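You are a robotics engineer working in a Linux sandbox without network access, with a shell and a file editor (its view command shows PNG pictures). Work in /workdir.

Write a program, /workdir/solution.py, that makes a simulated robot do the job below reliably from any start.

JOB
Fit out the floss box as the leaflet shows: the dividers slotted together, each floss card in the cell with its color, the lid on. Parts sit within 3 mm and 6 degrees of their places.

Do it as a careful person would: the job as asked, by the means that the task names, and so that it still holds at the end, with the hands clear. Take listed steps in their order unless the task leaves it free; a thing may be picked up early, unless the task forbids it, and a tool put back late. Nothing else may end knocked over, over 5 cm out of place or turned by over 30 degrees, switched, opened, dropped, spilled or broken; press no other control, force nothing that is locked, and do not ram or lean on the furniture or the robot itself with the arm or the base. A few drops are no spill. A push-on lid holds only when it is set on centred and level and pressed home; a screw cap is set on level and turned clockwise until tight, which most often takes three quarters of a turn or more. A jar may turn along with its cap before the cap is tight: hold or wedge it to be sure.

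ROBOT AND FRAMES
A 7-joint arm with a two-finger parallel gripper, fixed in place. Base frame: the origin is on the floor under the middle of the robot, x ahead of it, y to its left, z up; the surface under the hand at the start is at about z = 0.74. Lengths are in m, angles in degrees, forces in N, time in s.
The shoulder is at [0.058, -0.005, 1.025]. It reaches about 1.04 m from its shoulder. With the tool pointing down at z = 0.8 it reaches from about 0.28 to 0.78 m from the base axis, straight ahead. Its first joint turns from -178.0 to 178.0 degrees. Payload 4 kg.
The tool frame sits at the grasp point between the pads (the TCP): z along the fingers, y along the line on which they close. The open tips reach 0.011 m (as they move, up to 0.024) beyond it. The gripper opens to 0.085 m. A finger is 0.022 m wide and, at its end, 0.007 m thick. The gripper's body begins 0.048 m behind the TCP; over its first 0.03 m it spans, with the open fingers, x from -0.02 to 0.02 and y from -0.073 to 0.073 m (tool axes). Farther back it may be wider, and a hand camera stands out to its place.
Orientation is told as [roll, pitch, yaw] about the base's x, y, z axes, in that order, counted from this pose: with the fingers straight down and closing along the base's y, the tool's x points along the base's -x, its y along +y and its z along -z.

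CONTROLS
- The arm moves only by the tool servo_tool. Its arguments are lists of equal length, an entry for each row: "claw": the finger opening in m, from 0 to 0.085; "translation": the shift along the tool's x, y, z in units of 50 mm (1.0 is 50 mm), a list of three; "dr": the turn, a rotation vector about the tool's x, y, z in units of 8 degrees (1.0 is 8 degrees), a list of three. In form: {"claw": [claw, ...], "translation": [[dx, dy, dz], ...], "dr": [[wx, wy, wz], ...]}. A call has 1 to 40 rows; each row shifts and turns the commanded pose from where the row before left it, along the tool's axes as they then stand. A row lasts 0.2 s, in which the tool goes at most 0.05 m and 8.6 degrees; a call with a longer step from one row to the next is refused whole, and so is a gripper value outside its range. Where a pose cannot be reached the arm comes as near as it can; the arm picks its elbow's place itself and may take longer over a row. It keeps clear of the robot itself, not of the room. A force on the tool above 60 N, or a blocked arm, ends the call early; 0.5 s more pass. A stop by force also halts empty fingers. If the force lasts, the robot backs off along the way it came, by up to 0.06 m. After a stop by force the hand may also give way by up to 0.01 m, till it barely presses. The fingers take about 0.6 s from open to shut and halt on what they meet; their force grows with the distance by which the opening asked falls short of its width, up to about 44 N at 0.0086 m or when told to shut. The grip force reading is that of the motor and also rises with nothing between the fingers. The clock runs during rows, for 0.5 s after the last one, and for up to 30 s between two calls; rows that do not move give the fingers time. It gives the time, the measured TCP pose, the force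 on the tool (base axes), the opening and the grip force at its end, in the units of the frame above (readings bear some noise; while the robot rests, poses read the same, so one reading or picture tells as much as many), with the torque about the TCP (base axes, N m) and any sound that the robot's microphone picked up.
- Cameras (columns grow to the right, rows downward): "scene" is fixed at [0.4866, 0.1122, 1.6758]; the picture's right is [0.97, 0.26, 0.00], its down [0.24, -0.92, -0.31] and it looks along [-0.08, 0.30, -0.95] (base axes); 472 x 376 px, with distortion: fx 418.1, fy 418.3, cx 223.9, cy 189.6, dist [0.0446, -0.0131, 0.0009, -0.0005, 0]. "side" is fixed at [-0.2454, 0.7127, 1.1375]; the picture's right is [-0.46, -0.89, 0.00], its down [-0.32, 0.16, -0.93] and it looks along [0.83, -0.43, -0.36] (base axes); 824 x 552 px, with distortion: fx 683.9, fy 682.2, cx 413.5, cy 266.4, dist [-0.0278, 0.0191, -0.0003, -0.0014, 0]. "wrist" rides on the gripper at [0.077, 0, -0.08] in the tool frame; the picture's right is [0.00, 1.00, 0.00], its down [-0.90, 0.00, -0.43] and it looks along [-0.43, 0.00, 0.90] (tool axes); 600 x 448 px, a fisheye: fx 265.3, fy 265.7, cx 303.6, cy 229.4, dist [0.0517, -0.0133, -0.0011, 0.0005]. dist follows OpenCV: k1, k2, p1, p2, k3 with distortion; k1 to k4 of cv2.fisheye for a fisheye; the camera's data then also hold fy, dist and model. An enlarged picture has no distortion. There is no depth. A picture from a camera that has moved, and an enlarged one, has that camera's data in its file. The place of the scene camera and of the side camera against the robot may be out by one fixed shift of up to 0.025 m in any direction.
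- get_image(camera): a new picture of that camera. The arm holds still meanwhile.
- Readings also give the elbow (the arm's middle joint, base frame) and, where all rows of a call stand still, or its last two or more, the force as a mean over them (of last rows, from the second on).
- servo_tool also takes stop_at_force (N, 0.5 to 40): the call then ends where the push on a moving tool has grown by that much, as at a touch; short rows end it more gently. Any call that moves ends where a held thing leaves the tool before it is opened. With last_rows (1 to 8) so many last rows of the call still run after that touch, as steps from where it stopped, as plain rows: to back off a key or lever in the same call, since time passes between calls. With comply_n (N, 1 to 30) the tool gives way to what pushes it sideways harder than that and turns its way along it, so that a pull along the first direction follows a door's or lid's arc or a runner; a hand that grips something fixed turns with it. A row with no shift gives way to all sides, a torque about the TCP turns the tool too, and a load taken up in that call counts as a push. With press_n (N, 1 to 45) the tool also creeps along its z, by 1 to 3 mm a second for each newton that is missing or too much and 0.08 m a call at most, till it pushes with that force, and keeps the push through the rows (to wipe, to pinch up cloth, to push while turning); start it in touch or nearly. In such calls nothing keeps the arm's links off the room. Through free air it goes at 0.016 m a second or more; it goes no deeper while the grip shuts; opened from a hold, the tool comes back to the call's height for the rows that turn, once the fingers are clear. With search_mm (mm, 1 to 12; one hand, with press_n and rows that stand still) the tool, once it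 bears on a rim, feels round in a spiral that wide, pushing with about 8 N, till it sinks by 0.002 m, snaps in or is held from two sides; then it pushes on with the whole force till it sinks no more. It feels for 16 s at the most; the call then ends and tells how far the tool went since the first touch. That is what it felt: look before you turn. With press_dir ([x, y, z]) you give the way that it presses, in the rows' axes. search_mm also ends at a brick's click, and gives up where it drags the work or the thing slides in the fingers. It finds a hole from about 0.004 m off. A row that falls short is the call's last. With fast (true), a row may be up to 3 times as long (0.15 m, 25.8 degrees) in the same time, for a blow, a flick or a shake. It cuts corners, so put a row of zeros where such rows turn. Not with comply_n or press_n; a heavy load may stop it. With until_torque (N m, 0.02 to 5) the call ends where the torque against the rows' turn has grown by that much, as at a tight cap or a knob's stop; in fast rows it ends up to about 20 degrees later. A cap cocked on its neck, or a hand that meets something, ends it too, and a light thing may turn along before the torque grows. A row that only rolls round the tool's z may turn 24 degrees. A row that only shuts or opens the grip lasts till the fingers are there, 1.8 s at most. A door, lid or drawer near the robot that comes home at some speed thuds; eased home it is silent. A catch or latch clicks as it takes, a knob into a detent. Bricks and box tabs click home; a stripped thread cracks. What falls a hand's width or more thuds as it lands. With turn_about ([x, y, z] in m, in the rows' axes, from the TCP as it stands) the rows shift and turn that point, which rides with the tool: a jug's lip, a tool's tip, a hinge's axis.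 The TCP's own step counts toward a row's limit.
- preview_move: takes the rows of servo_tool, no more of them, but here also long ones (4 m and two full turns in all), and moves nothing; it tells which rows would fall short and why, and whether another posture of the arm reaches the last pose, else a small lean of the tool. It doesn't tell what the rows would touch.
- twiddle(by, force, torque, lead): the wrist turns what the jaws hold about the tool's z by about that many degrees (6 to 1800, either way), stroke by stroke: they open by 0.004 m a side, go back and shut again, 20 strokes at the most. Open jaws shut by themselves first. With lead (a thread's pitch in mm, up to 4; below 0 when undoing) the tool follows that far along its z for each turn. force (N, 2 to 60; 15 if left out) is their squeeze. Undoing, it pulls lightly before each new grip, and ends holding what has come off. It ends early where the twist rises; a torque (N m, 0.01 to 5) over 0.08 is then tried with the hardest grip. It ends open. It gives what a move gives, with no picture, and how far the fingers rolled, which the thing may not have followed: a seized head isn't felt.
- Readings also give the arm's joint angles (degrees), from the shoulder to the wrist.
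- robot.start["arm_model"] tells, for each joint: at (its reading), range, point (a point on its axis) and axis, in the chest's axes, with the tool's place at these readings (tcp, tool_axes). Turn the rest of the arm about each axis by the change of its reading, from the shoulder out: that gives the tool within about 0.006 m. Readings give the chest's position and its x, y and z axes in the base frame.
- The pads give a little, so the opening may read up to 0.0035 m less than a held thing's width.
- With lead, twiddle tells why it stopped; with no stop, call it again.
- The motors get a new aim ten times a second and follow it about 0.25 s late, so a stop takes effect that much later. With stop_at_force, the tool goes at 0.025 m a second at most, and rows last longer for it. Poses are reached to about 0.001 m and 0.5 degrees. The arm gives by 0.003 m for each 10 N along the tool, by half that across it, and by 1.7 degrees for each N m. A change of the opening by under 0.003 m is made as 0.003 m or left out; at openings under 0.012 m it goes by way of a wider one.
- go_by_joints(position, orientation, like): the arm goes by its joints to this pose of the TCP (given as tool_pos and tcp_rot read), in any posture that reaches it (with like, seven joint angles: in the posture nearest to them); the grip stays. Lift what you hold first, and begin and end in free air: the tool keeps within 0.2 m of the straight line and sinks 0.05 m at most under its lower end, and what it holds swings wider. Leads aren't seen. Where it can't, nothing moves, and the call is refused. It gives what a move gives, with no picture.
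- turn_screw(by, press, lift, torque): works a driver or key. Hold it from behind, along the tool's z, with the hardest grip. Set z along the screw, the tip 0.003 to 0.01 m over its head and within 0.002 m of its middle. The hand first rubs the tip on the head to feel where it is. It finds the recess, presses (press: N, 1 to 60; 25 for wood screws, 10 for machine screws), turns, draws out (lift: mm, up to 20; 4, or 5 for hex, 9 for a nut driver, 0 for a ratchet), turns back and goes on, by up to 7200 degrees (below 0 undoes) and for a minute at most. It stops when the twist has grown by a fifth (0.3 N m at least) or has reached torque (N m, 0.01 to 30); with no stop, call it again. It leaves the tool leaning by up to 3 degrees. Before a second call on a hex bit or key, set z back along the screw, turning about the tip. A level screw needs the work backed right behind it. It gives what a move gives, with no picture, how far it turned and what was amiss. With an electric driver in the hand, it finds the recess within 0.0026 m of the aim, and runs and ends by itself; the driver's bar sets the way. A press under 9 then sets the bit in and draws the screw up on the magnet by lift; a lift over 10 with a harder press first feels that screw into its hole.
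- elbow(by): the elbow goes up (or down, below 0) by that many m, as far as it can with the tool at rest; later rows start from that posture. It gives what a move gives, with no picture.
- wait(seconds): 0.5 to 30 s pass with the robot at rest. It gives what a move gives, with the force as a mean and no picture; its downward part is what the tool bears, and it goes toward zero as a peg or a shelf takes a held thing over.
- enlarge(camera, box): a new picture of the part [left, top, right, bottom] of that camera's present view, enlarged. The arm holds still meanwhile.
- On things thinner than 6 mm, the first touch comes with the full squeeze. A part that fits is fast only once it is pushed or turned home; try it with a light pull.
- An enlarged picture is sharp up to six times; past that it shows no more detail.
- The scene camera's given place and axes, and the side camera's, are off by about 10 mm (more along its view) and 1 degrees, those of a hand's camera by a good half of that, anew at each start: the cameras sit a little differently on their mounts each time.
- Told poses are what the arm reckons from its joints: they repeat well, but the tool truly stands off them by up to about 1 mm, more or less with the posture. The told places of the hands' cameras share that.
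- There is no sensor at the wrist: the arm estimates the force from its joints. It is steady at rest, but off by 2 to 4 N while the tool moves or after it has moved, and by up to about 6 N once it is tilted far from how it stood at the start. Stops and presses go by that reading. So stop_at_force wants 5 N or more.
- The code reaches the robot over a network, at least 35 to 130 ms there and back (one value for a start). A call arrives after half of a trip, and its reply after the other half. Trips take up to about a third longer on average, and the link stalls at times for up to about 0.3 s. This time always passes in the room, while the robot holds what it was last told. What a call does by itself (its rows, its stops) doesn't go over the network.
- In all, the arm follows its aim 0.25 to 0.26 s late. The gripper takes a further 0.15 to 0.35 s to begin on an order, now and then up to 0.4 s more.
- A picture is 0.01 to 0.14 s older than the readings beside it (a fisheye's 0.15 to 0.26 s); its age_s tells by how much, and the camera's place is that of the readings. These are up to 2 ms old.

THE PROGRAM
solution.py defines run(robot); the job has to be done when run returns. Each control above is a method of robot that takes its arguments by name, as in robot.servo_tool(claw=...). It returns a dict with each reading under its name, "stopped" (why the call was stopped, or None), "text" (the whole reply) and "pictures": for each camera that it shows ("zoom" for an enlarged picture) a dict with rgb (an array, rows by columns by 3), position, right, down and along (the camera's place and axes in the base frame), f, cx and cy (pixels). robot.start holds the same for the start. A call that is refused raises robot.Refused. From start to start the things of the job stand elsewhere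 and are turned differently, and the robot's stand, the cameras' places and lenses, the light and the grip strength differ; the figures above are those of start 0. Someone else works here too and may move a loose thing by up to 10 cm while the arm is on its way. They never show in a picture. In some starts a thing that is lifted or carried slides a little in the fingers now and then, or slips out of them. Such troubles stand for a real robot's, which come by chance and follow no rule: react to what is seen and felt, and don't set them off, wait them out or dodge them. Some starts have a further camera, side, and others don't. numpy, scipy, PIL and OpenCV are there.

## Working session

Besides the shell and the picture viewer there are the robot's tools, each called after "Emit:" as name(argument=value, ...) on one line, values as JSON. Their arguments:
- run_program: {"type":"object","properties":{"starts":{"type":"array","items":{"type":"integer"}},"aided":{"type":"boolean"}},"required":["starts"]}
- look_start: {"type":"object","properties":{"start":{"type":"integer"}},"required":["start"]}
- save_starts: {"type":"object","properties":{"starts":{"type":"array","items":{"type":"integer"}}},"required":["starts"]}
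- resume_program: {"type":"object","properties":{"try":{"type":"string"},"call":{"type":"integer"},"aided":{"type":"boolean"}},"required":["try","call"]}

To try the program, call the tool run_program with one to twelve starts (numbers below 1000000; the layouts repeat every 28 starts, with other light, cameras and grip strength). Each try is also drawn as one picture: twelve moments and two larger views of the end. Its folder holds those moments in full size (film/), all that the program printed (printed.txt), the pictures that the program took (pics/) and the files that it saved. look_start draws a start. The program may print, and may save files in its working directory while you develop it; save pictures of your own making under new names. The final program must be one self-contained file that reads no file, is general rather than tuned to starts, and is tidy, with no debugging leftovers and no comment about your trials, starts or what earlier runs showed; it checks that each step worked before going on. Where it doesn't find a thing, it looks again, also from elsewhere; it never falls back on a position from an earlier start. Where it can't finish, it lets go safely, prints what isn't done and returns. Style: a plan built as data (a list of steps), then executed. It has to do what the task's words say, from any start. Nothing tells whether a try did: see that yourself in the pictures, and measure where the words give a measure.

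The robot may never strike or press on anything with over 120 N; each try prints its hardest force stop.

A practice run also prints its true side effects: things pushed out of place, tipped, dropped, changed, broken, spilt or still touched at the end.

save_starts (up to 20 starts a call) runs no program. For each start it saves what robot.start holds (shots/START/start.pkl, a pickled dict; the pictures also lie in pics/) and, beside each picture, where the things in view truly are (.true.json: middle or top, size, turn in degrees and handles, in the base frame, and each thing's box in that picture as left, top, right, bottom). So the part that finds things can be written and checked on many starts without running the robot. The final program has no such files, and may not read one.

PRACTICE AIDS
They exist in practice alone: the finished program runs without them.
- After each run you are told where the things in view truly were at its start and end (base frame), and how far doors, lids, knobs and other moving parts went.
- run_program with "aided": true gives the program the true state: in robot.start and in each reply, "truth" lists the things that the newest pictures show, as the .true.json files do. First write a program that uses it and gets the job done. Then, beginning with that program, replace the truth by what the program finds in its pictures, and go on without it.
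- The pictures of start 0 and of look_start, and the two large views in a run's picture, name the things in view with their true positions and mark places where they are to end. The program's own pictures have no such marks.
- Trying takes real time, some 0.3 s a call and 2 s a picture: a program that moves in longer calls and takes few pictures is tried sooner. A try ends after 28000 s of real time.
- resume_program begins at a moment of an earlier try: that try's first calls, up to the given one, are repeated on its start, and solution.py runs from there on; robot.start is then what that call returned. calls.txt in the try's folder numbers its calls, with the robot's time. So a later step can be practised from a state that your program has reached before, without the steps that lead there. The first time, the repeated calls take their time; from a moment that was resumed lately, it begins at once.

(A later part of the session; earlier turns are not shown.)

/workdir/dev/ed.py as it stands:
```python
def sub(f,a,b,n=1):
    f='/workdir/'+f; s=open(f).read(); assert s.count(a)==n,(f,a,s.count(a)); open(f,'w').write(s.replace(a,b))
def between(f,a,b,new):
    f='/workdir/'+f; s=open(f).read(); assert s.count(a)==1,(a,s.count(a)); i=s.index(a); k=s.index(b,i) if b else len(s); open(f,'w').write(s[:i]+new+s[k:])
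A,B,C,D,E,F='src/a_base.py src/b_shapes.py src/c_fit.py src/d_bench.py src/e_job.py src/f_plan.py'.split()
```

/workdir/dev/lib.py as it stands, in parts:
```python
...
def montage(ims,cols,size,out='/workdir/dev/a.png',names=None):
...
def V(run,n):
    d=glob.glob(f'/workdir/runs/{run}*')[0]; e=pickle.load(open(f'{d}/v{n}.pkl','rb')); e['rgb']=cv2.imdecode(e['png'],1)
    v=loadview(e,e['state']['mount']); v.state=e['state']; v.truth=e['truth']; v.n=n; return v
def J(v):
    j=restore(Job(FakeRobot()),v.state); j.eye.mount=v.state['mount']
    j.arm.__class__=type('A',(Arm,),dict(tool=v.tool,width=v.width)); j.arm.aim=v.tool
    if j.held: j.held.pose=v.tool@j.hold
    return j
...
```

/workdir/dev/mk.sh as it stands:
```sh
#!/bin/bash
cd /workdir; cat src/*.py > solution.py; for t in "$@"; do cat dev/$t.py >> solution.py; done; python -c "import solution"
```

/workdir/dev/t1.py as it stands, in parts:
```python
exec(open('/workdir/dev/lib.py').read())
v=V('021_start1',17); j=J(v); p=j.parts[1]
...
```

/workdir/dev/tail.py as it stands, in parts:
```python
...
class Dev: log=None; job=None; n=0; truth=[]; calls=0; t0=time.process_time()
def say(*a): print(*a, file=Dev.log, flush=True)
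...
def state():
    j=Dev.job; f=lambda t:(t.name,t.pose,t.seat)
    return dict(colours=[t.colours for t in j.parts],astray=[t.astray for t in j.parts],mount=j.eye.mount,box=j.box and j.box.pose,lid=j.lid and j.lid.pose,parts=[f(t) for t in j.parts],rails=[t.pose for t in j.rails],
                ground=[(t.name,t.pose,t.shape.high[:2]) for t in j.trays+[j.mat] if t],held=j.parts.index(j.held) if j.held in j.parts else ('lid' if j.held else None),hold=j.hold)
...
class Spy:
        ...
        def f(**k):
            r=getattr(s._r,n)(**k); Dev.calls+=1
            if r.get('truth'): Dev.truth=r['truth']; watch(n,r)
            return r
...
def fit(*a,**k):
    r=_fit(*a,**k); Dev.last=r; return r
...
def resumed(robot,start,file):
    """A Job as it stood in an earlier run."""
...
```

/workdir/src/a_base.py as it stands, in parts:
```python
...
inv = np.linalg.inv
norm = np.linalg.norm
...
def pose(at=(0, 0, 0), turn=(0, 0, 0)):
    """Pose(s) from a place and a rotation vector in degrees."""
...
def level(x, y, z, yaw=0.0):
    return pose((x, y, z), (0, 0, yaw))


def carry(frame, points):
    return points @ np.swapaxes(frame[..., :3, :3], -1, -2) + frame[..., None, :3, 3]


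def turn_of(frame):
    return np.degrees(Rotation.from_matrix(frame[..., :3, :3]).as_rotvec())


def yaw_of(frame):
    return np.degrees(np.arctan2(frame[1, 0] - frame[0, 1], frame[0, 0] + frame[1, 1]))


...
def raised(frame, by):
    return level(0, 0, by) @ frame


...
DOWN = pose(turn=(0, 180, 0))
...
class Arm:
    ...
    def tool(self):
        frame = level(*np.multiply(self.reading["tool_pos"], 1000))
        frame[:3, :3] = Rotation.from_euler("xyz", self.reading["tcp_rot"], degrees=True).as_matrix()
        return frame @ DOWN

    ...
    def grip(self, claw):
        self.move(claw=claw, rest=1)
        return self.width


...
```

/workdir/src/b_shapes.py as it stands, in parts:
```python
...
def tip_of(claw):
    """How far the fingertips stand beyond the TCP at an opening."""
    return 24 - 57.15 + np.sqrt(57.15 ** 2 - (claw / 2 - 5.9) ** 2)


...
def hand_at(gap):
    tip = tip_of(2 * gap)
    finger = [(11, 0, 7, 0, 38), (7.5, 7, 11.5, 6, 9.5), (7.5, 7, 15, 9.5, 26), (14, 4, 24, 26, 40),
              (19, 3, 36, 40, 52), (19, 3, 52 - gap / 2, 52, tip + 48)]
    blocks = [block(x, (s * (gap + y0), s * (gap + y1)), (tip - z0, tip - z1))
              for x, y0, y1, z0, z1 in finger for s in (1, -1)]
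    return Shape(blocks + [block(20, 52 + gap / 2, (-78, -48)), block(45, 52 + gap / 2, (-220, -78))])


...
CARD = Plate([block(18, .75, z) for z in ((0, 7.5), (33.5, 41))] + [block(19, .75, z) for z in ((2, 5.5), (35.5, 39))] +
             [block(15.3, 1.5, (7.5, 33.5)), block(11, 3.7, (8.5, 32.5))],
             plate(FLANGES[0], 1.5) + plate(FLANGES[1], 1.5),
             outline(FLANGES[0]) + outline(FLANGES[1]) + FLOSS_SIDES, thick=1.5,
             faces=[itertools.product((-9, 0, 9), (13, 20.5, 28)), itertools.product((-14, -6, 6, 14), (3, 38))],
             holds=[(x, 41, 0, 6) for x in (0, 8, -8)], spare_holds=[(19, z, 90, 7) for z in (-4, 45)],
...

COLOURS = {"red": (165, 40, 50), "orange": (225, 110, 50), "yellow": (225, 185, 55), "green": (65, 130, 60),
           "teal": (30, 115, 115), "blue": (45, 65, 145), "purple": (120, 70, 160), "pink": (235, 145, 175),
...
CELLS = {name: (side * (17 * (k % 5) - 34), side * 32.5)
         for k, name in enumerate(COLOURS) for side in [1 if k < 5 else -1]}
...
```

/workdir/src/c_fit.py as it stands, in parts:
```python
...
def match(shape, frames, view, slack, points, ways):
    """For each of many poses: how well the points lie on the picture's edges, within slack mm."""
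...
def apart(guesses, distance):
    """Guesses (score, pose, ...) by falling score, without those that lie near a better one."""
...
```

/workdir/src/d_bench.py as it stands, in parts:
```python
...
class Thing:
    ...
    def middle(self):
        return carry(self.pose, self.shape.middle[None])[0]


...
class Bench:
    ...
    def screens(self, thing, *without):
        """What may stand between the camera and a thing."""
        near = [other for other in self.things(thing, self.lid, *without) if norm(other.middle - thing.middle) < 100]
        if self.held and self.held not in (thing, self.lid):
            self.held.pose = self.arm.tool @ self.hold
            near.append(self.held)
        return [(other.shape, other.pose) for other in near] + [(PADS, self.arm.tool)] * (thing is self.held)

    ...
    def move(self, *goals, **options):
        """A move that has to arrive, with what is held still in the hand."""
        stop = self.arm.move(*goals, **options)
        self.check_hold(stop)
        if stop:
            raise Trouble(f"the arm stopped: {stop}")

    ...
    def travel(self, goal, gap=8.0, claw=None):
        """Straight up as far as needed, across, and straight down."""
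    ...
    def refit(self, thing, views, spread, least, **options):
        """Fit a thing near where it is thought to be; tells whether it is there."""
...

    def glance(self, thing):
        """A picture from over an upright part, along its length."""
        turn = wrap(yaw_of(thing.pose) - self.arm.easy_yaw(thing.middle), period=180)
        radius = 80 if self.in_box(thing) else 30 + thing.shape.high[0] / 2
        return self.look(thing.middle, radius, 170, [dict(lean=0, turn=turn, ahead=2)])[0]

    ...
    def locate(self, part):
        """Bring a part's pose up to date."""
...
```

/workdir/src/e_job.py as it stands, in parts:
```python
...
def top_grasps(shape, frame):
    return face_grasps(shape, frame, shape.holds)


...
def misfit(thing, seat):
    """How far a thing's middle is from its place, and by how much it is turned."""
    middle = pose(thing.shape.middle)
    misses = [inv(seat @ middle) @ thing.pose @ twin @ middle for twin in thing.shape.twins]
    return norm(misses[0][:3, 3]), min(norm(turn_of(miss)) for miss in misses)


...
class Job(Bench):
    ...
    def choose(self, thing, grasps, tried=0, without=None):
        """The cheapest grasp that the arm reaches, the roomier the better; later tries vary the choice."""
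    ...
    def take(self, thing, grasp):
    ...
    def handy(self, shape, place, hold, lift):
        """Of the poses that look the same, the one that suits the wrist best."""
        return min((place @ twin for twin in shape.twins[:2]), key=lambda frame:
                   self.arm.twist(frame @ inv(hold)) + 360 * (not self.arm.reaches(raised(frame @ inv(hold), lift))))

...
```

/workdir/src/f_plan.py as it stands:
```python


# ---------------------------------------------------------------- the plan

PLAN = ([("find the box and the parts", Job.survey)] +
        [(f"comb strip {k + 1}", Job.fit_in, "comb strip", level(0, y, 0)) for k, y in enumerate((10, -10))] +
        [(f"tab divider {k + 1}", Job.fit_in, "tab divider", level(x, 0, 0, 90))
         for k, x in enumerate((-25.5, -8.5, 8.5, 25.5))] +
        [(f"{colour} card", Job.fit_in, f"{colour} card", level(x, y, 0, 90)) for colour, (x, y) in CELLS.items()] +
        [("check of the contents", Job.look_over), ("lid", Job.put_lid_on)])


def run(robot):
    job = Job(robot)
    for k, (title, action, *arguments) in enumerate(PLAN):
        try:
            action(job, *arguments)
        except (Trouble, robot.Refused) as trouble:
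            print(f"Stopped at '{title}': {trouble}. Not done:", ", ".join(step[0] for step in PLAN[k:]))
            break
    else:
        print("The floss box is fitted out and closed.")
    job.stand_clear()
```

```bash
cd /workdir && cat > dev/x4.py <<'E'
def run(robot):
    j=resumed(robot,0,'024_start0/s146.pkl'); a=j.arm
    cards=[p for p in j.parts if 'card' in p.name and p.seat is None and 'blue' not in p.name]
    def tr(p):
        t=min((x for x in Dev.truth if x['name']=='floss card'),key=lambda x:norm(np.multiply(x['centre'],1000)-p.middle)); return t['tilt']
    for part,(tgt,h) in zip(cards,CONF):
        j.locate(part); t0=tr(part); F=j.handy(CARD,part.pose,inv(pose((0,0,41))@DOWN),0)
        at=lambda d:F@pose((0,d,41-h))@DOWN@pose((0,0,-tip_of(0)))
        j.travel(raised(at(23),12),claw=0); j.move(at(23),step=5)
        for d in np.arange(23,9,-.7):
            j.move(at(d),step=2); p=(inv(F)@a.tool)[:3,3]; w=a.grip(tgt); a.grip(0); t=tr(part)
            if t!=t0: break
        say('probe',tgt,h,f'w{w:.1f} tilt {t0}->{t} reach {p[1]-.75:.1f} depth {41-p[2]+24:.1f}')
        j.move(raised(a.aim,20),step=6)
CONF=[(5.5,2),(8,2),(12,2),(12,4),(12,5),(12,6.5),(12,9),(5.5,5)]
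E
dev/mk.sh tail x4
```

```text
(no output)
```

Emit:
resume_program(try="024_start0", call=146, aided=true)

```text
start 0: the program ran to its end; ended at 668 s after 351 calls; force stops 0; side effects: none; picture: runs/028_start0/film.png
truly, at the start (base frame, m): floss box middle [0.47, 0.414, 0.758], turned -45.0 degrees; comb strip middle [0.619, 0.145, 0.762], turned 45.0 degrees; comb strip middle [0.649, 0.115, 0.762], turned 45.0 degrees; tab divider middle [0.499, 0.265, 0.769], turned -45.0 degrees; tab divider middle [0.529, 0.235, 0.769], turned -45.0 degrees; tab divider middle [0.558, 0.205, 0.769], turned -45.0 degrees; tab divider middle [0.588, 0.176, 0.769], turned -45.0 degrees; floss card middle [0.337, 0.604, 0.77], turned -45.0 degrees; floss card middle [0.237, 0.569, 0.77], turned -45.0 degrees; floss card middle [0.402, 0.538, 0.77], turned -45.0 degrees; floss card middle [0.272, 0.669, 0.77], turned -45.0 degrees; floss card middle [0.302, 0.504, 0.77], turned -45.0 degrees; floss card middle [0.27, 0.536, 0.77], turned -45.0 degrees; floss card middle [0.369, 0.571, 0.77], turned -45.0 degrees; floss card middle [0.335, 0.471, 0.77], turned -45.0 degrees; floss card middle [0.304, 0.636, 0.77], turned -45.0 degrees
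truly, at the end (base frame, m): floss box middle [0.534, 0.448, 0.758], turned -44.0 degrees; comb strip middle [0.54, 0.456, 0.76], turned -44.0 degrees; comb strip middle [0.526, 0.441, 0.76], turned -44.0 degrees; tab divider middle [0.515, 0.466, 0.767], turned -44.0 degrees; tab divider middle [0.527, 0.454, 0.768], turned -44.0 degrees; tab divider middle [0.54, 0.443, 0.768], turned -44.0 degrees; tab divider middle [0.552, 0.431, 0.767], turned -44.0 degrees; floss card middle [0.532, 0.496, 0.769], turned -44.0 degrees; floss card middle [0.236, 0.57, 0.771], turned -45.0 degrees; floss card middle [0.401, 0.539, 0.771], turned -45.0 degrees; floss card middle [0.271, 0.669, 0.771], turned -45.0 degrees; floss card middle [0.301, 0.505, 0.771], turned -45.0 degrees; floss card middle [0.271, 0.535, 0.771], turned -45.0 degrees; floss card middle [0.368, 0.572, 0.77], turned -45.0 degrees; floss card middle [0.334, 0.472, 0.771], turned -45.0 degrees; floss card middle [0.305, 0.635, 0.771], turned -45.0 degrees
```

```bash
cd /workdir && grep -E "^probe|Error" runs/028_start0/log.txt | cut -c1-250
```

```text
probe 5.5 2 w6.0 tilt 0->4 reach 11.7 depth 1.7
probe 8 2 w8.0 tilt 0->4 reach 11.7 depth 2.6
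probe 12 2 w12.1 tilt 0->4 reach 13.0 depth 2.1
probe 12 4 w12.1 tilt 0->4 reach 12.5 depth 4.3
probe 12 5 w12.1 tilt 0->4 reach 14.2 depth 5.4
probe 12 6.5 w12.1 tilt 0->4 reach 18.1 depth 6.8
probe 12 9 w12.1 tilt 0->4 reach 18.8 depth 9.3
probe 5.5 5 w6.0 tilt 0->4 reach 11.2 depth 4.9
```

```bash
cd /workdir && cat > dev/x4.py <<'E'
def run(robot):
    j=resumed(robot,0,'024_start0/s146.pkl'); a=j.arm
    part=[p for p in j.parts if p.name=='red card'][0]
    def tr():
        t=min((x for x in Dev.truth if x['name']=='floss card'),key=lambda x:norm(np.multiply(x['centre'],1000)-part.middle)); return t['tilt']
    j.locate(part); out={}
    for k in range(96):
        h,w=[(h,w) for h in (-.8,0.2,1.0,2.0) for w in (5.5,9.5)][k%8]
        try:
            if tr()>0 or k%8==0: j.locate(part)
            g=j.choose(part,top_grasps(CARD,part.pose)); j.take(part,g); z0=a.tool[2,3]
            seat=j.handy(CARD,j.box.pose@part.seat,j.hold,0); T=seat@inv(j.hold); T[2,3]=z0
            j.move(raised(T,5),step=4,rest=1); a.move(raised(T,h),step=1,stop_at_force=7,rest=1); p0=(inv(seat)@a.tool)[:3,3]; dz=a.tool[2,3]-z0
            j.held=None; a.grip(w); t1=tr(); p1=(inv(seat)@a.tool)[:3,3]
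            a.move(a.aim@pose((0,0,-16)),step=4,rest=0); t2=tr(); part.pose=seat
            out.setdefault((h,w),[]).append(f'{dz:+.1f}({p1[1]-p0[1]:+.1f},{p1[2]-p0[2]:+.1f}){t1}/{t2}')
        except Trouble as e: say('stop',e); break
    for h in out: say('res',h,*out[h])
E
dev/mk.sh tail x4
```

```text
(no output)
```

Emit:
resume_program(try="024_start0", call=146, aided=true)

```text
start 0: the program ran to its end; ended at 1291 s after 760 calls; force stops 0; side effects: none; picture: runs/029_start0/film.png
truly, at the start (base frame, m): floss box middle [0.47, 0.414, 0.758], turned -45.0 degrees; comb strip middle [0.619, 0.145, 0.762], turned 45.0 degrees; comb strip middle [0.649, 0.115, 0.762], turned 45.0 degrees; tab divider middle [0.499, 0.265, 0.769], turned -45.0 degrees; tab divider middle [0.529, 0.235, 0.769], turned -45.0 degrees; tab divider middle [0.558, 0.205, 0.769], turned -45.0 degrees; tab divider middle [0.588, 0.176, 0.769], turned -45.0 degrees; floss card middle [0.337, 0.604, 0.77], turned -45.0 degrees; floss card middle [0.237, 0.569, 0.77], turned -45.0 degrees; floss card middle [0.402, 0.538, 0.77], turned -45.0 degrees; floss card middle [0.272, 0.669, 0.77], turned -45.0 degrees; floss card middle [0.302, 0.504, 0.77], turned -45.0 degrees; floss card middle [0.27, 0.536, 0.77], turned -45.0 degrees; floss card middle [0.369, 0.571, 0.77], turned -45.0 degrees; floss card middle [0.335, 0.471, 0.77], turned -45.0 degrees; floss card middle [0.304, 0.636, 0.77], turned -45.0 degrees
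truly, at the end (base frame, m): floss box middle [0.533, 0.45, 0.758], turned -44.0 degrees; comb strip middle [0.54, 0.457, 0.76], turned -43.0 degrees; comb strip middle [0.526, 0.442, 0.76], turned -44.0 degrees; tab divider middle [0.514, 0.467, 0.767], turned -44.0 degrees; tab divider middle [0.527, 0.455, 0.767], turned -44.0 degrees; tab divider middle [0.54, 0.444, 0.767], turned -44.0 degrees; tab divider middle [0.551, 0.432, 0.767], turned -44.0 degrees; floss card middle [0.531, 0.497, 0.769], turned -43.0 degrees; floss card middle [0.237, 0.569, 0.77], turned -45.0 degrees; floss card middle [0.402, 0.538, 0.77], turned -45.0 degrees; floss card middle [0.272, 0.669, 0.77], turned -45.0 degrees; floss card middle [0.302, 0.504, 0.77], turned -45.0 degrees; floss card middle [0.27, 0.536, 0.77], turned -45.0 degrees; floss card middle [0.369, 0.571, 0.77], turned -45.0 degrees; floss card middle [0.335, 0.471, 0.77], turned -45.0 degrees; floss card middle [0.304, 0.636, 0.77], turned -45.0 degrees
```

```bash
cd /workdir; grep -E "^res|^stop|Error" runs/029_start0/log.txt | cut -c1-300
```

```text
res (-0.8, 5.5) -0.1(-0.1,-1.1)0/0 +0.1(-0.1,-0.5)1/5 +0.1(+0.0,-1.7)0/0 -0.2(-0.2,-0.6)0/0 -0.1(-0.1,-0.6)0/0 +0.1(-0.0,-0.2)0/0 -0.1(+0.0,-0.8)0/0 -0.1(-0.0,-1.0)0/0 +6.2(+0.8,-1.2)5/10 +0.0(+0.1,-1.2)2/2 -0.2(-0.5,-0.3)4/6 +0.0(-0.1,-1.2)0/0
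res (-0.8, 9.5) +0.0(+0.1,-1.2)0/0 +0.1(+0.1,-1.2)1/0 -0.2(+0.0,-0.9)0/0 +0.1(+0.1,-1.2)6/7 -0.2(+0.1,-0.9)0/0 +0.2(+0.1,-1.1)0/0 +0.1(+0.1,-1.3)0/0 +0.2(-0.1,-1.2)0/0 -0.2(+0.1,-1.2)0/0 -0.1(+0.3,-0.6)0/0 -0.1(+0.2,-0.8)0/0 +0.2(-0.1,-1.5)0/0
res (0.2, 5.5) +0.1(+0.0,-0.1)3/3 -0.2(-0.0,-0.1)0/0 +0.0(-0.1,+0.1)0/0 +0.2(-0.0,-0.2)0/0 +0.2(-0.1,+0.2)0/0 +0.2(-0.1,+0.2)0/0 -0.1(+0.0,+0.0)4/7 -0.1(+0.0,-0.1)0/0 +0.2(+0.1,-0.1)0/0 -0.2(+0.0,+0.1)3/1 +0.1(+0.0,+0.0)0/0 -0.3(-0.1,+0.0)0/0
res (0.2, 9.5) +0.2(+0.0,+0.0)0/0 +0.1(+0.0,+0.2)0/0 -0.3(+0.0,+0.0)0/0 +0.0(-0.1,+0.0)0/0 +0.2(-0.1,+0.1)0/0 -0.1(+0.1,+0.0)0/0 +0.0(+0.0,+0.0)6/7 -0.1(+0.1,+0.1)0/0 +0.1(+0.0,+0.2)0/0 +0.2(+0.0,+0.1)0/0 +0.4(+0.0,+0.0)0/0 +0.1(-0.1,-0.1)0/0
res (1.0, 5.5) +1.1(-0.1,+0.0)0/0 +0.5(+0.1,+0.3)0/0 +0.5(+0.1,+0.1)3/6 +0.5(+0.0,+0.1)0/0 +0.7(+0.0,+0.1)0/0 +0.0(+0.0,+0.2)0/0 +1.0(+0.0,+0.1)0/0 +1.0(+0.1,+0.1)0/0 +0.6(+0.0,+0.2)0/0 +0.7(+0.1,+0.0)0/0 +0.6(+0.1,+0.1)0/0 +0.8(-0.1,+0.2)0/0
res (1.0, 9.5) +0.9(-0.1,+0.1)0/0 +0.6(+0.0,+0.1)0/0 +0.6(+0.0,-0.1)0/0 +0.8(+0.0,+0.1)0/0 +0.7(+0.1,+0.5)1/0 +0.9(+0.0,+0.1)0/0 +0.7(+0.0,+0.1)6/7 +0.8(+0.1,+0.0)0/0 +0.5(+0.1,+0.3)0/0 +0.7(+0.1,+0.0)0/0 +0.9(+0.0,+0.0)0/0 +1.0(+0.0,+0.1)0/0
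res (2.0, 5.5) +1.5(+0.1,+0.1)3/6 +1.3(-0.1,+0.2)3/10 +1.4(-0.1,+0.2)3/5 +1.7(+0.0,+0.0)0/0 +1.7(+0.0,+0.0)0/0 +1.3(+0.0,+0.2)0/0 +1.6(+0.1,+0.1)0/0 +1.6(+0.0,+0.2)0/0 +2.3(+0.1,+0.0)0/0 +1.2(+0.0,+0.2)0/0 +2.0(+0.0,+0.0)0/0 +1.2(+0.0,+0.1)0/0
res (2.0, 9.5) +2.1(+0.0,+0.1)0/0 +1.8(+0.0,+0.1)6/7 +1.4(+0.5,+0.4)3/3 +2.3(+0.0,+0.0)0/0 +1.5(-0.1,+0.1)6/7 +1.7(+0.0,+0.1)0/0 +1.2(+0.0,+0.0)0/0 +1.8(-0.1,+0.1)0/0 +2.5(+0.0,+0.0)6/6 +1.3(+0.1,+0.2)0/0 +1.6(+0.0,+0.1)0/0 +2.2(+0.0,+0.0)0/0
```

```bash
cd /workdir && cat > dev/x4.py <<'E'
def run(robot):
    j=resumed(robot,0,'024_start0/s146.pkl'); a=j.arm
    part=[p for p in j.parts if p.name=='red card'][0]
    def tr():
        t=min((x for x in Dev.truth if x['name']=='floss card'),key=lambda x:norm(np.multiply(x['centre'],1000)-part.middle)); return t['tilt']
    def drag(dy,press,extra=0):
        F=j.handy(CARD,part.pose,inv(pose((0,0,41))@DOWN),0); top=carry(F,np.array([[0,0,41.]]))[0]; yaw=yaw_of(F)
        T=level(*top,yaw)@DOWN@pose((0,0,-tip_of(0))); d=(F[:3,3]-top)*(1,1,0)+dy*level(0,0,0,yaw)[:3,1]
        j.travel(raised(T,6),gap=4,claw=0); a.move(raised(T,-press),step=2,stop_at_force=10,rest=1); p0=a.tool[:3,3]; f=a.reading['wrist_force'][2]
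        a.move(pose(d)@raised(T,-press),step=1.5,rest=1); p1=a.tool[:3,3]; t1=tr()
        a.move(raised(a.aim,6),step=1.5,rest=0); Y=level(0,0,0,yaw)[:3,1]
        return f'z{p0[2]-T[2,3]:+.1f} F{f} want {d@Y:+.1f} got {(p1-p0)@Y:+.1f} tilt {t1}/{tr()}'
    j.locate(part)
    for k in range(24):
        try:
            if tr()<2: r0=drag((4,-4)[k%2],1.5)
            else: r0='-'
            j.locate(part); m0=misfit(part,j.box.pose@part.seat); press=(1.0,1.5,2.5)[k%3]
            r=drag(0,press); j.locate(part); m=misfit(part,j.box.pose@part.seat)
            say('res',press,'|',r0[-9:],'|',np.array(m0),r,np.array(m))
        except Trouble as e: say('stop',e); break
E
dev/mk.sh tail x4
```

```text
(no output)
```

Emit:
resume_program(try="024_start0", call=146, aided=true)

```text
start 0: the program ran to its end; ended at 608 s after 243 calls; force stops 0; side effects: none; picture: runs/030_start0/film.png
truly, at the start (base frame, m): floss box middle [0.47, 0.414, 0.758], turned -45.0 degrees; comb strip middle [0.619, 0.145, 0.762], turned 45.0 degrees; comb strip middle [0.649, 0.115, 0.762], turned 45.0 degrees; tab divider middle [0.499, 0.265, 0.769], turned -45.0 degrees; tab divider middle [0.529, 0.235, 0.769], turned -45.0 degrees; tab divider middle [0.558, 0.205, 0.769], turned -45.0 degrees; tab divider middle [0.588, 0.176, 0.769], turned -45.0 degrees; floss card middle [0.337, 0.604, 0.77], turned -45.0 degrees; floss card middle [0.237, 0.569, 0.77], turned -45.0 degrees; floss card middle [0.402, 0.538, 0.77], turned -45.0 degrees; floss card middle [0.272, 0.669, 0.77], turned -45.0 degrees; floss card middle [0.302, 0.504, 0.77], turned -45.0 degrees; floss card middle [0.27, 0.536, 0.77], turned -45.0 degrees; floss card middle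 [0.369, 0.571, 0.77], turned -45.0 degrees; floss card middle [0.335, 0.471, 0.77], turned -45.0 degrees; floss card middle [0.304, 0.636, 0.77], turned -45.0 degrees
truly, at the end (base frame, m): floss box middle [0.534, 0.448, 0.758], turned -44.0 degrees; comb strip middle [0.541, 0.455, 0.76], turned -44.0 degrees; comb strip middle [0.526, 0.441, 0.76], turned -45.0 degrees; tab divider middle [0.515, 0.466, 0.767], turned -48.0 degrees; tab divider middle [0.528, 0.454, 0.767], turned -46.0 degrees; tab divider middle [0.54, 0.442, 0.768], turned -46.0 degrees; tab divider middle [0.552, 0.43, 0.767], turned -45.0 degrees; floss card middle [0.532, 0.497, 0.768], turned -44.0 degrees; floss card middle [0.237, 0.569, 0.77], turned -45.0 degrees; floss card middle [0.402, 0.538, 0.77], turned -45.0 degrees; floss card middle [0.272, 0.669, 0.77], turned -45.0 degrees; floss card middle [0.302, 0.504, 0.77], turned -45.0 degrees; floss card middle [0.27, 0.536, 0.77], turned -45.0 degrees; floss card middle [0.369, 0.571, 0.77], turned -45.0 degrees; floss card middle [0.335, 0.471, 0.77], turned -45.0 degrees; floss card middle [0.304, 0.636, 0.77], turned -45.0 degrees
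```

```bash
cd /workdir; grep -E "^res|^stop|Error" runs/030_start0/log.txt | cut -c1-300
```

```text
res 1.0 |  tilt 8/7 | [2.6 6.3] z+0.3 F3.2 want -4.5 got -4.6 tilt 0/0 [1.1 0.8]
res 1.5 | tilt 6/11 | [2.5 9.5] z-1.2 F3.4 want +6.8 got +6.4 tilt 7/16 [ 2.1 16. ]
res 2.5 | - | [ 2.2 15.8] z-1.5 F4.5 want +11.2 got +10.5 tilt 5/20 [ 2.2 20.3]
res 1.0 | - | [ 2.2 21.2] z-0.8 F3.4 want +14.8 got +14.5 tilt 0/0 [5.1 2.4]
res 1.5 | tilt 3/18 | [6.7 1.2] z-2.0 F2.1 want -0.3 got +0.1 tilt 18/18 [6.4 1.3]
res 2.5 | - | [6.5 1.5] z-3.0 F2.4 want -0.6 got -0.1 tilt 18/18 [9.  3.5]
res 1.0 | - | [9.6 4.8] z-0.9 F3.1 want +0.7 got +1.0 tilt 18/18 [9.5 4.9]
res 1.5 | - | [10.   4.7] z-1.8 F3.7 want +0.3 got +0.0 tilt 18/18 [10.1  4.4]
res 2.5 | - | [10.3  4.7] z-2.5 F2.6 want +0.7 got +0.6 tilt 18/18 [11.1  4.7]
res 1.0 | - | [11.8  4.4] z-1.0 F1.8 want +0.4 got +0.0 tilt 18/18 [10.9  4.3]
res 1.5 | - | [10.4  4.6] z-1.3 F3.2 want +0.6 got -0.1 tilt 18/18 [10.2  4.6]
res 2.5 | - | [9.9 4.4] z-2.9 F4.4 want +0.5 got -0.1 tilt 18/18 [9.4 4.3]
res 1.0 | - | [9.2 4.8] z-0.9 F2.4 want +0.8 got +0.8 tilt 18/18 [9.9 4.6]
res 1.5 | - | [9.7 4.7] z-1.4 F3.1 want +0.7 got +1.3 tilt 18/18 [9.4 4.6]
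res 2.5 | - | [9.3 4.6] z-2.5 F0.2 want +0.7 got +0.9 tilt 18/18 [9.7 4.5]
res 1.0 | - | [9.5 4.2] z-1.5 F1.6 want +0.2 got -0.1 tilt 18/18 [9.7 4.7]
res 1.5 | - | [9.7 4.7] z-2.2 F3.7 want +0.8 got +1.0 tilt 18/18 [9.8 4.5]
res 2.5 | - | [9.6 4.7] z-2.5 F3.9 want +0.5 got +1.0 tilt 18/18 [9.9 4.6]
res 1.0 | - | [9.9 4.2] z-0.8 F3.9 want +0.3 got +0.0 tilt 18/18 [10.3  4.6]
res 1.5 | - | [10.1  4.5] z-1.2 F1.4 want +0.6 got +0.8 tilt 18/18 [10.4  4.8]
res 2.5 | - | [10.2  4.4] z-2.4 F3.2 want +0.5 got -0.0 tilt 18/18 [134.9  70.9]
stop the arm stopped: fell short
```

```bash
cd /workdir && cat > dev/x4.py <<'E'
def run(robot):
    j=resumed(robot,0,'024_start0/s146.pkl'); a=j.arm
    part=[p for p in j.parts if p.name=='red card'][0]
    def tr():
        t=min((x for x in Dev.truth if x['name']=='floss card'),key=lambda x:norm(np.multiply(x['centre'],1000)-part.middle)); return t['tilt']
    j.locate(part); out={}
    for k in range(80):
        h,w=[(2.5,w) for w in (2.6,3.3,4.0,'sweep')][k%4]
        try:
            if tr()>0 or k%8==0: j.locate(part)
            g=j.choose(part,top_grasps(CARD,part.pose)); j.take(part,g); z0=a.tool[2,3]
            seat=j.handy(CARD,j.box.pose@part.seat,j.hold,0); T=seat@inv(j.hold); T[2,3]=z0
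            j.move(raised(T,5),step=4,rest=1); a.move(raised(T,h),step=1,stop_at_force=7,rest=1)
            j.held=None
            if w=='sweep':
                w1=a.grip(5.5); t1=tr(); s=(w1-1.5)/2-0.2; c=a.aim
                a.move(c@pose((0,s,0)),c@pose((0,s,0)),c@pose((0,-s,0)),c@pose((0,-s,0)),c,step=.7,rest=0); w2=a.width
            else: a.grip(8); t1=tr(); w2=a.grip(w)
            t2=tr(); a.move(a.aim@pose((0,0,-8)),step=2,rest=0); t3=tr(); part.pose=seat
            out.setdefault((h,w),[]).append(f'w{w2:.1f}:{t1}/{t2}/{t3}')
        except Trouble as e: say('stop',e); break
    for h in out: say('res',h,*out[h])
E
dev/mk.sh tail x4
```

```text
(no output)
```

Emit:
resume_program(try="024_start0", call=146, aided=true)

```text
start 0: the program ran to its end; ended at 603 s after 261 calls; force stops 0; side effects: floss red is still touched; picture: runs/031_start0/film.png
truly, at the start (base frame, m): floss box middle [0.47, 0.414, 0.758], turned -45.0 degrees; comb strip middle [0.619, 0.145, 0.762], turned 45.0 degrees; comb strip middle [0.649, 0.115, 0.762], turned 45.0 degrees; tab divider middle [0.499, 0.265, 0.769], turned -45.0 degrees; tab divider middle [0.529, 0.235, 0.769], turned -45.0 degrees; tab divider middle [0.558, 0.205, 0.769], turned -45.0 degrees; tab divider middle [0.588, 0.176, 0.769], turned -45.0 degrees; floss card middle [0.337, 0.604, 0.77], turned -45.0 degrees; floss card middle [0.237, 0.569, 0.77], turned -45.0 degrees; floss card middle [0.402, 0.538, 0.77], turned -45.0 degrees; floss card middle [0.272, 0.669, 0.77], turned -45.0 degrees; floss card middle [0.302, 0.504, 0.77], turned -45.0 degrees; floss card middle [0.27, 0.536, 0.77], turned -45.0 degrees; floss card middle [0.369, 0.571, 0.77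], turned -45.0 degrees; floss card middle [0.335, 0.471, 0.77], turned -45.0 degrees; floss card middle [0.304, 0.636, 0.77], turned -45.0 degrees
truly, at the end (base frame, m): floss box middle [0.534, 0.448, 0.758], turned -44.0 degrees; comb strip middle [0.54, 0.455, 0.76], turned -44.0 degrees; comb strip middle [0.527, 0.441, 0.76], turned -45.0 degrees; tab divider middle [0.515, 0.466, 0.767], turned -45.0 degrees; tab divider middle [0.528, 0.454, 0.768], turned -44.0 degrees; tab divider middle [0.54, 0.443, 0.768], turned -44.0 degrees; tab divider middle [0.552, 0.431, 0.767], turned -44.0 degrees; floss card middle [0.532, 0.494, 0.769], turned -45.0 degrees; floss card middle [0.237, 0.569, 0.77], turned -45.0 degrees; floss card middle [0.402, 0.538, 0.77], turned -45.0 degrees; floss card middle [0.272, 0.669, 0.77], turned -45.0 degrees; floss card middle [0.302, 0.504, 0.77], turned -45.0 degrees; floss card middle [0.27, 0.536, 0.77], turned -45.0 degrees; floss card middle [0.369, 0.571, 0.77], turned -45.0 degrees; floss card middle [0.335, 0.471, 0.77], turned -45.0 degrees; floss card middle [0.304, 0.636, 0.77], turned -45.0 degrees
```

```bash
cd /workdir; grep -E "^res|^stop|Error" runs/031_start0/log.txt | cut -c1-400
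```

```text
stop the red card slipped out
res (2.5, 2.6) w1.5:0/0/0 w1.5:2/0/0 w2.4:4/0/0 w2.0:0/0/0 w1.5:1/0/0 w1.5:4/0/0 w2.0:0/0/0
res (2.5, 3.3) w4.1:0/0/0 w3.6:0/0/0 w2.4:0/0/0 w4.1:0/0/0 w2.7:0/0/0 w2.7:4/1/0 w2.7:0/0/0
res (2.5, 4.0) w4.4:0/0/0 w4.4:4/2/1 w4.4:0/0/0 w4.4:6/1/0 w4.1:4/1/0 w3.6:4/0/0 w3.6:0/0/0
res (2.5, 'sweep') w5.6:0/0/0 w6.0:3/3/7 w5.6:0/0/0 w6.0:0/0/0 w5.6:0/0/0 w6.5:0/0/0 w6.0:3/0/0
```

```bash
cd /workdir && python - <<'E'
exec(open('dev/ed.py').read())
sub(B,'(7.5, 7, 11.5, 6, 9.5)','(7.5, 7, 12.5, 5.2, 9.5)')
sub(B,'''COLOURS = {''','''
def resting_card(top):
    """How a card rests in its cell with its top that far aside: upright, or with its floss against one side."""
    lean = np.sign(top) * np.arctan(max(0, abs(top) - 2.8) / 17)
    return pose((0, top - CARD.height * np.tan(lean), 0.75 * abs(lean)), (-np.degrees(lean), 0, 0))


RESTS = np.array([level(along, 0, 0, yaw) @ resting_card(top)
                  for along in (-1.2, 0, 1.2) for yaw in (-6, -3, 0, 3, 6) for top in np.arange(-9.5, 9.6, 0.5)])
COLOURS = {''')
sub(D,'''    def glance(self, thing):''','''    def read_cell(self, card, view):
        """Find how a card rests in its own cell; tells whether it is there."""
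        frames, top = self.box.pose @ card.seat @ RESTS, CARD.points[:, 2] > 33
        scores = match(CARD, frames, view, 0.4, CARD.points[top], CARD.ways[top])
        others = self.screens(card)
        fits = [fit(CARD, frame, [view], (1, 0.5, 0.3, 1.5, 0.3, 2), others, rounds=1, tries=60)
                for _, frame in apart(zip(scores, frames @ level(0, 0, CARD.height)), 3)[:3] for frame in [frame @ level(0, 0, -CARD.height)]]
        frame, quality = max(fits, key=lambda result: result[1])
        self.fits = fits
        if quality > 0.55:
            card.pose, card.astray = frame, False
        return quality > 0.55

    def glance(self, thing):''')
E
cat > dev/t16.py <<'E'
exec(open('/workdir/dev/lib.py').read())
for run,ns in (('024',(41,45,53,61,69,81,85,89,90)),('030',(2,4,6,8,10,14))):
  for n in ns:
    v=V(run,n); j=J(v); t0=time.time(); o=[]
    j.refit(j.box,[v],(4,4,0,0,0,3),.55)
    for p,(c,xy) in zip(j.parts[6:],CELLS.items()):
        was=p.seat is not None; p.seat=level(*xy,0,90); S=j.box.pose@p.seat
        ok=j.read_cell(p,v); q=sorted(f[1] for f in j.fits); T=max(j.fits,key=lambda f:f[1])[0]; L=inv(S)@T
        tr=[t for t in v.truth if t['name']=='floss card' and norm(np.multiply(t['centre'],1000)-carry(S,CARD.middle[None])[0])<7]
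        o.append(f"{'*' if was else ' '}{q[-1]:.2f}/{q[-2]:.2f} {turn_of(L)[0]:+3.0f}|{tr[0]['tilt'] if tr else '-':<2}")
        if not was: p.pose=v.state['parts'][j.parts.index(p)][1]
    print(run,n,*o,f'{time.time()-t0:.1f}')
E
python dev/t16.py
```

```text
024 41  0.47/0.46 +21|-   0.48/0.48  -9|-   0.44/0.39 -12|-   0.56/0.52  -7|-   0.46/0.42 +11|-   0.44/0.39 +10|-   0.43/0.38  -6|-   0.46/0.35  -5|-   0.43/0.38  -9|-   0.44/0.39 +16|-  0.5
024 45 *0.97/0.53  -0|0   0.47/0.44 +18|-   0.45/0.43  +0|-   0.53/0.47  +5|-   0.40/0.29  +0|-   0.41/0.40  -6|-   0.42/0.39  +4|-   0.47/0.39  -0|-   0.47/0.44  +4|-   0.35/0.34  -7|-  0.5
024 53 *0.69/0.60  +2|7  *0.84/0.47  -7|7  *0.97/0.62  +0|0   0.49/0.40 +19|-   0.47/0.42  +0|-   0.38/0.38 +13|-   0.48/0.39  +0|-   0.38/0.36 -10|-   0.46/0.43  -2|-   0.45/0.41 -21|-  0.6
024 61 *0.81/0.52  +7|7  *0.78/0.49  -6|7  *0.82/0.63  +0|0  *0.70/0.64 -10|7  *0.98/0.57  -0|0   0.41/0.36 +22|-   0.36/0.33  -8|-   0.48/0.40 -18|-   0.38/0.37  -6|-   0.47/0.43  +0|-  0.6
024 69 *0.78/0.57  +7|7  *0.89/0.56  -6|7  *0.65/0.64  -4|0  *0.71/0.67 -10|7  *0.64/0.55  +0|0  *0.87/0.47  +7|-  *0.95/0.59  -0|0   0.43/0.37  -3|-   0.47/0.45 -15|-   0.49/0.43 +16|-  0.6
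024 81 *0.60/0.59  +1|7  *0.98/0.48  -7|7  *0.82/0.63  -0|0  *0.74/0.70  -9|7  *0.45/0.45 -20|0  *0.80/0.60  +7|-  *0.87/0.65  -9|7  *0.92/0.50  -0|0  *0.82/0.57  +4|5  *0.98/0.53  -0|0  0.6
024 85 *0.63/0.60 +13|7  *0.80/0.53  -6|6  *0.80/0.48  +0|0  *0.63/0.58  +7|9  *0.76/0.43  +0|0  *0.76/0.48  +7|-  *0.78/0.61 +13|10 *0.90/0.57  +1|0  *0.96/0.55 +10|8  *0.78/0.48  -0|0  0.7
024 89 *0.84/0.52  +7|7  *0.96/0.68  -5|6  *0.78/0.60  +0|0  *0.73/0.55 +14|9  *0.84/0.53  -0|0  *0.38/0.00 -17|-  *0.55/0.52  +8|10 *0.84/0.61  -0|0  *0.68/0.64 +17|8  *0.94/0.56  -0|0  0.7
024 90 *0.66/0.61 -10|6  *0.71/0.58 -12|10 *0.81/0.63  +0|0  *0.74/0.56  +9|8  *0.85/0.58  -0|0  *0.77/0.46 -22|-  *0.69/0.69  +9|8  *0.81/0.59  -0|0  *0.79/0.63  +9|7  *0.95/0.56  +0|0  0.7
030 2 *0.89/0.52  +6|7   0.49/0.47 +18|-   0.47/0.47  +0|-   0.59/0.55  +4|-   0.45/0.44  +4|-   0.47/0.33  -1|-   0.41/0.38  -0|-   0.43/0.41  +4|-   0.40/0.39 +19|-   0.46/0.30 +22|-  0.5
030 4 *0.89/0.60 -11|11  0.50/0.48  +0|-   0.63/0.44 +10|-   0.60/0.56  +4|-   0.39/0.39 -20|-   0.50/0.45  +0|-   0.43/0.43  +0|-   0.41/0.40  +5|-   0.43/0.35 +22|-   0.33/0.33  -8|-  0.6
030 6 *0.82/0.51 -16|16  0.50/0.48  +0|-   0.54/0.41 +10|-   0.59/0.53  +4|-   0.43/0.38  +0|-   0.66/0.43 -20|-   0.46/0.43  +0|-   0.41/0.40  +5|-   0.56/0.34 +22|-   0.37/0.36 +21|-  0.5
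030 8 *0.82/0.52 -20|20  0.60/0.53 -10|-   0.45/0.42  -0|-   0.56/0.55 -22|-   0.41/0.38  +0|-   0.39/0.38  +5|-   0.43/0.39  +1|-   0.48/0.38  +1|-   0.43/0.36 +13|-   0.36/0.33  -0|-  0.5
030 10 *0.76/0.73  +7|0   0.51/0.46  -0|-   0.52/0.36 +19|-   0.44/0.42  +6|-   0.56/0.52  -0|-   0.61/0.52 +22|-   0.40/0.38 -16|-   0.47/0.41  -0|-   0.42/0.34  -9|-   0.47/0.45 -18|-  0.6
030 14 *0.81/0.45 -18|18  0.62/0.55  -6|-   0.36/0.34  +0|-   0.52/0.46  +0|-   0.42/0.34  -0|-   0.53/0.52 -17|-   0.52/0.37  +0|-   0.48/0.40  +0|-   0.51/0.41 +22|-   0.51/0.46 -22|-  0.6
```

```bash
cd /workdir && python - <<'E'
exec(open('/workdir/dev/lib.py').read())
ims=[V('024',n).rgb for n in (81,90)]; print(ims[0].shape)
montage(ims,2,700)
E
```

```text
(600, 600, 3)
```

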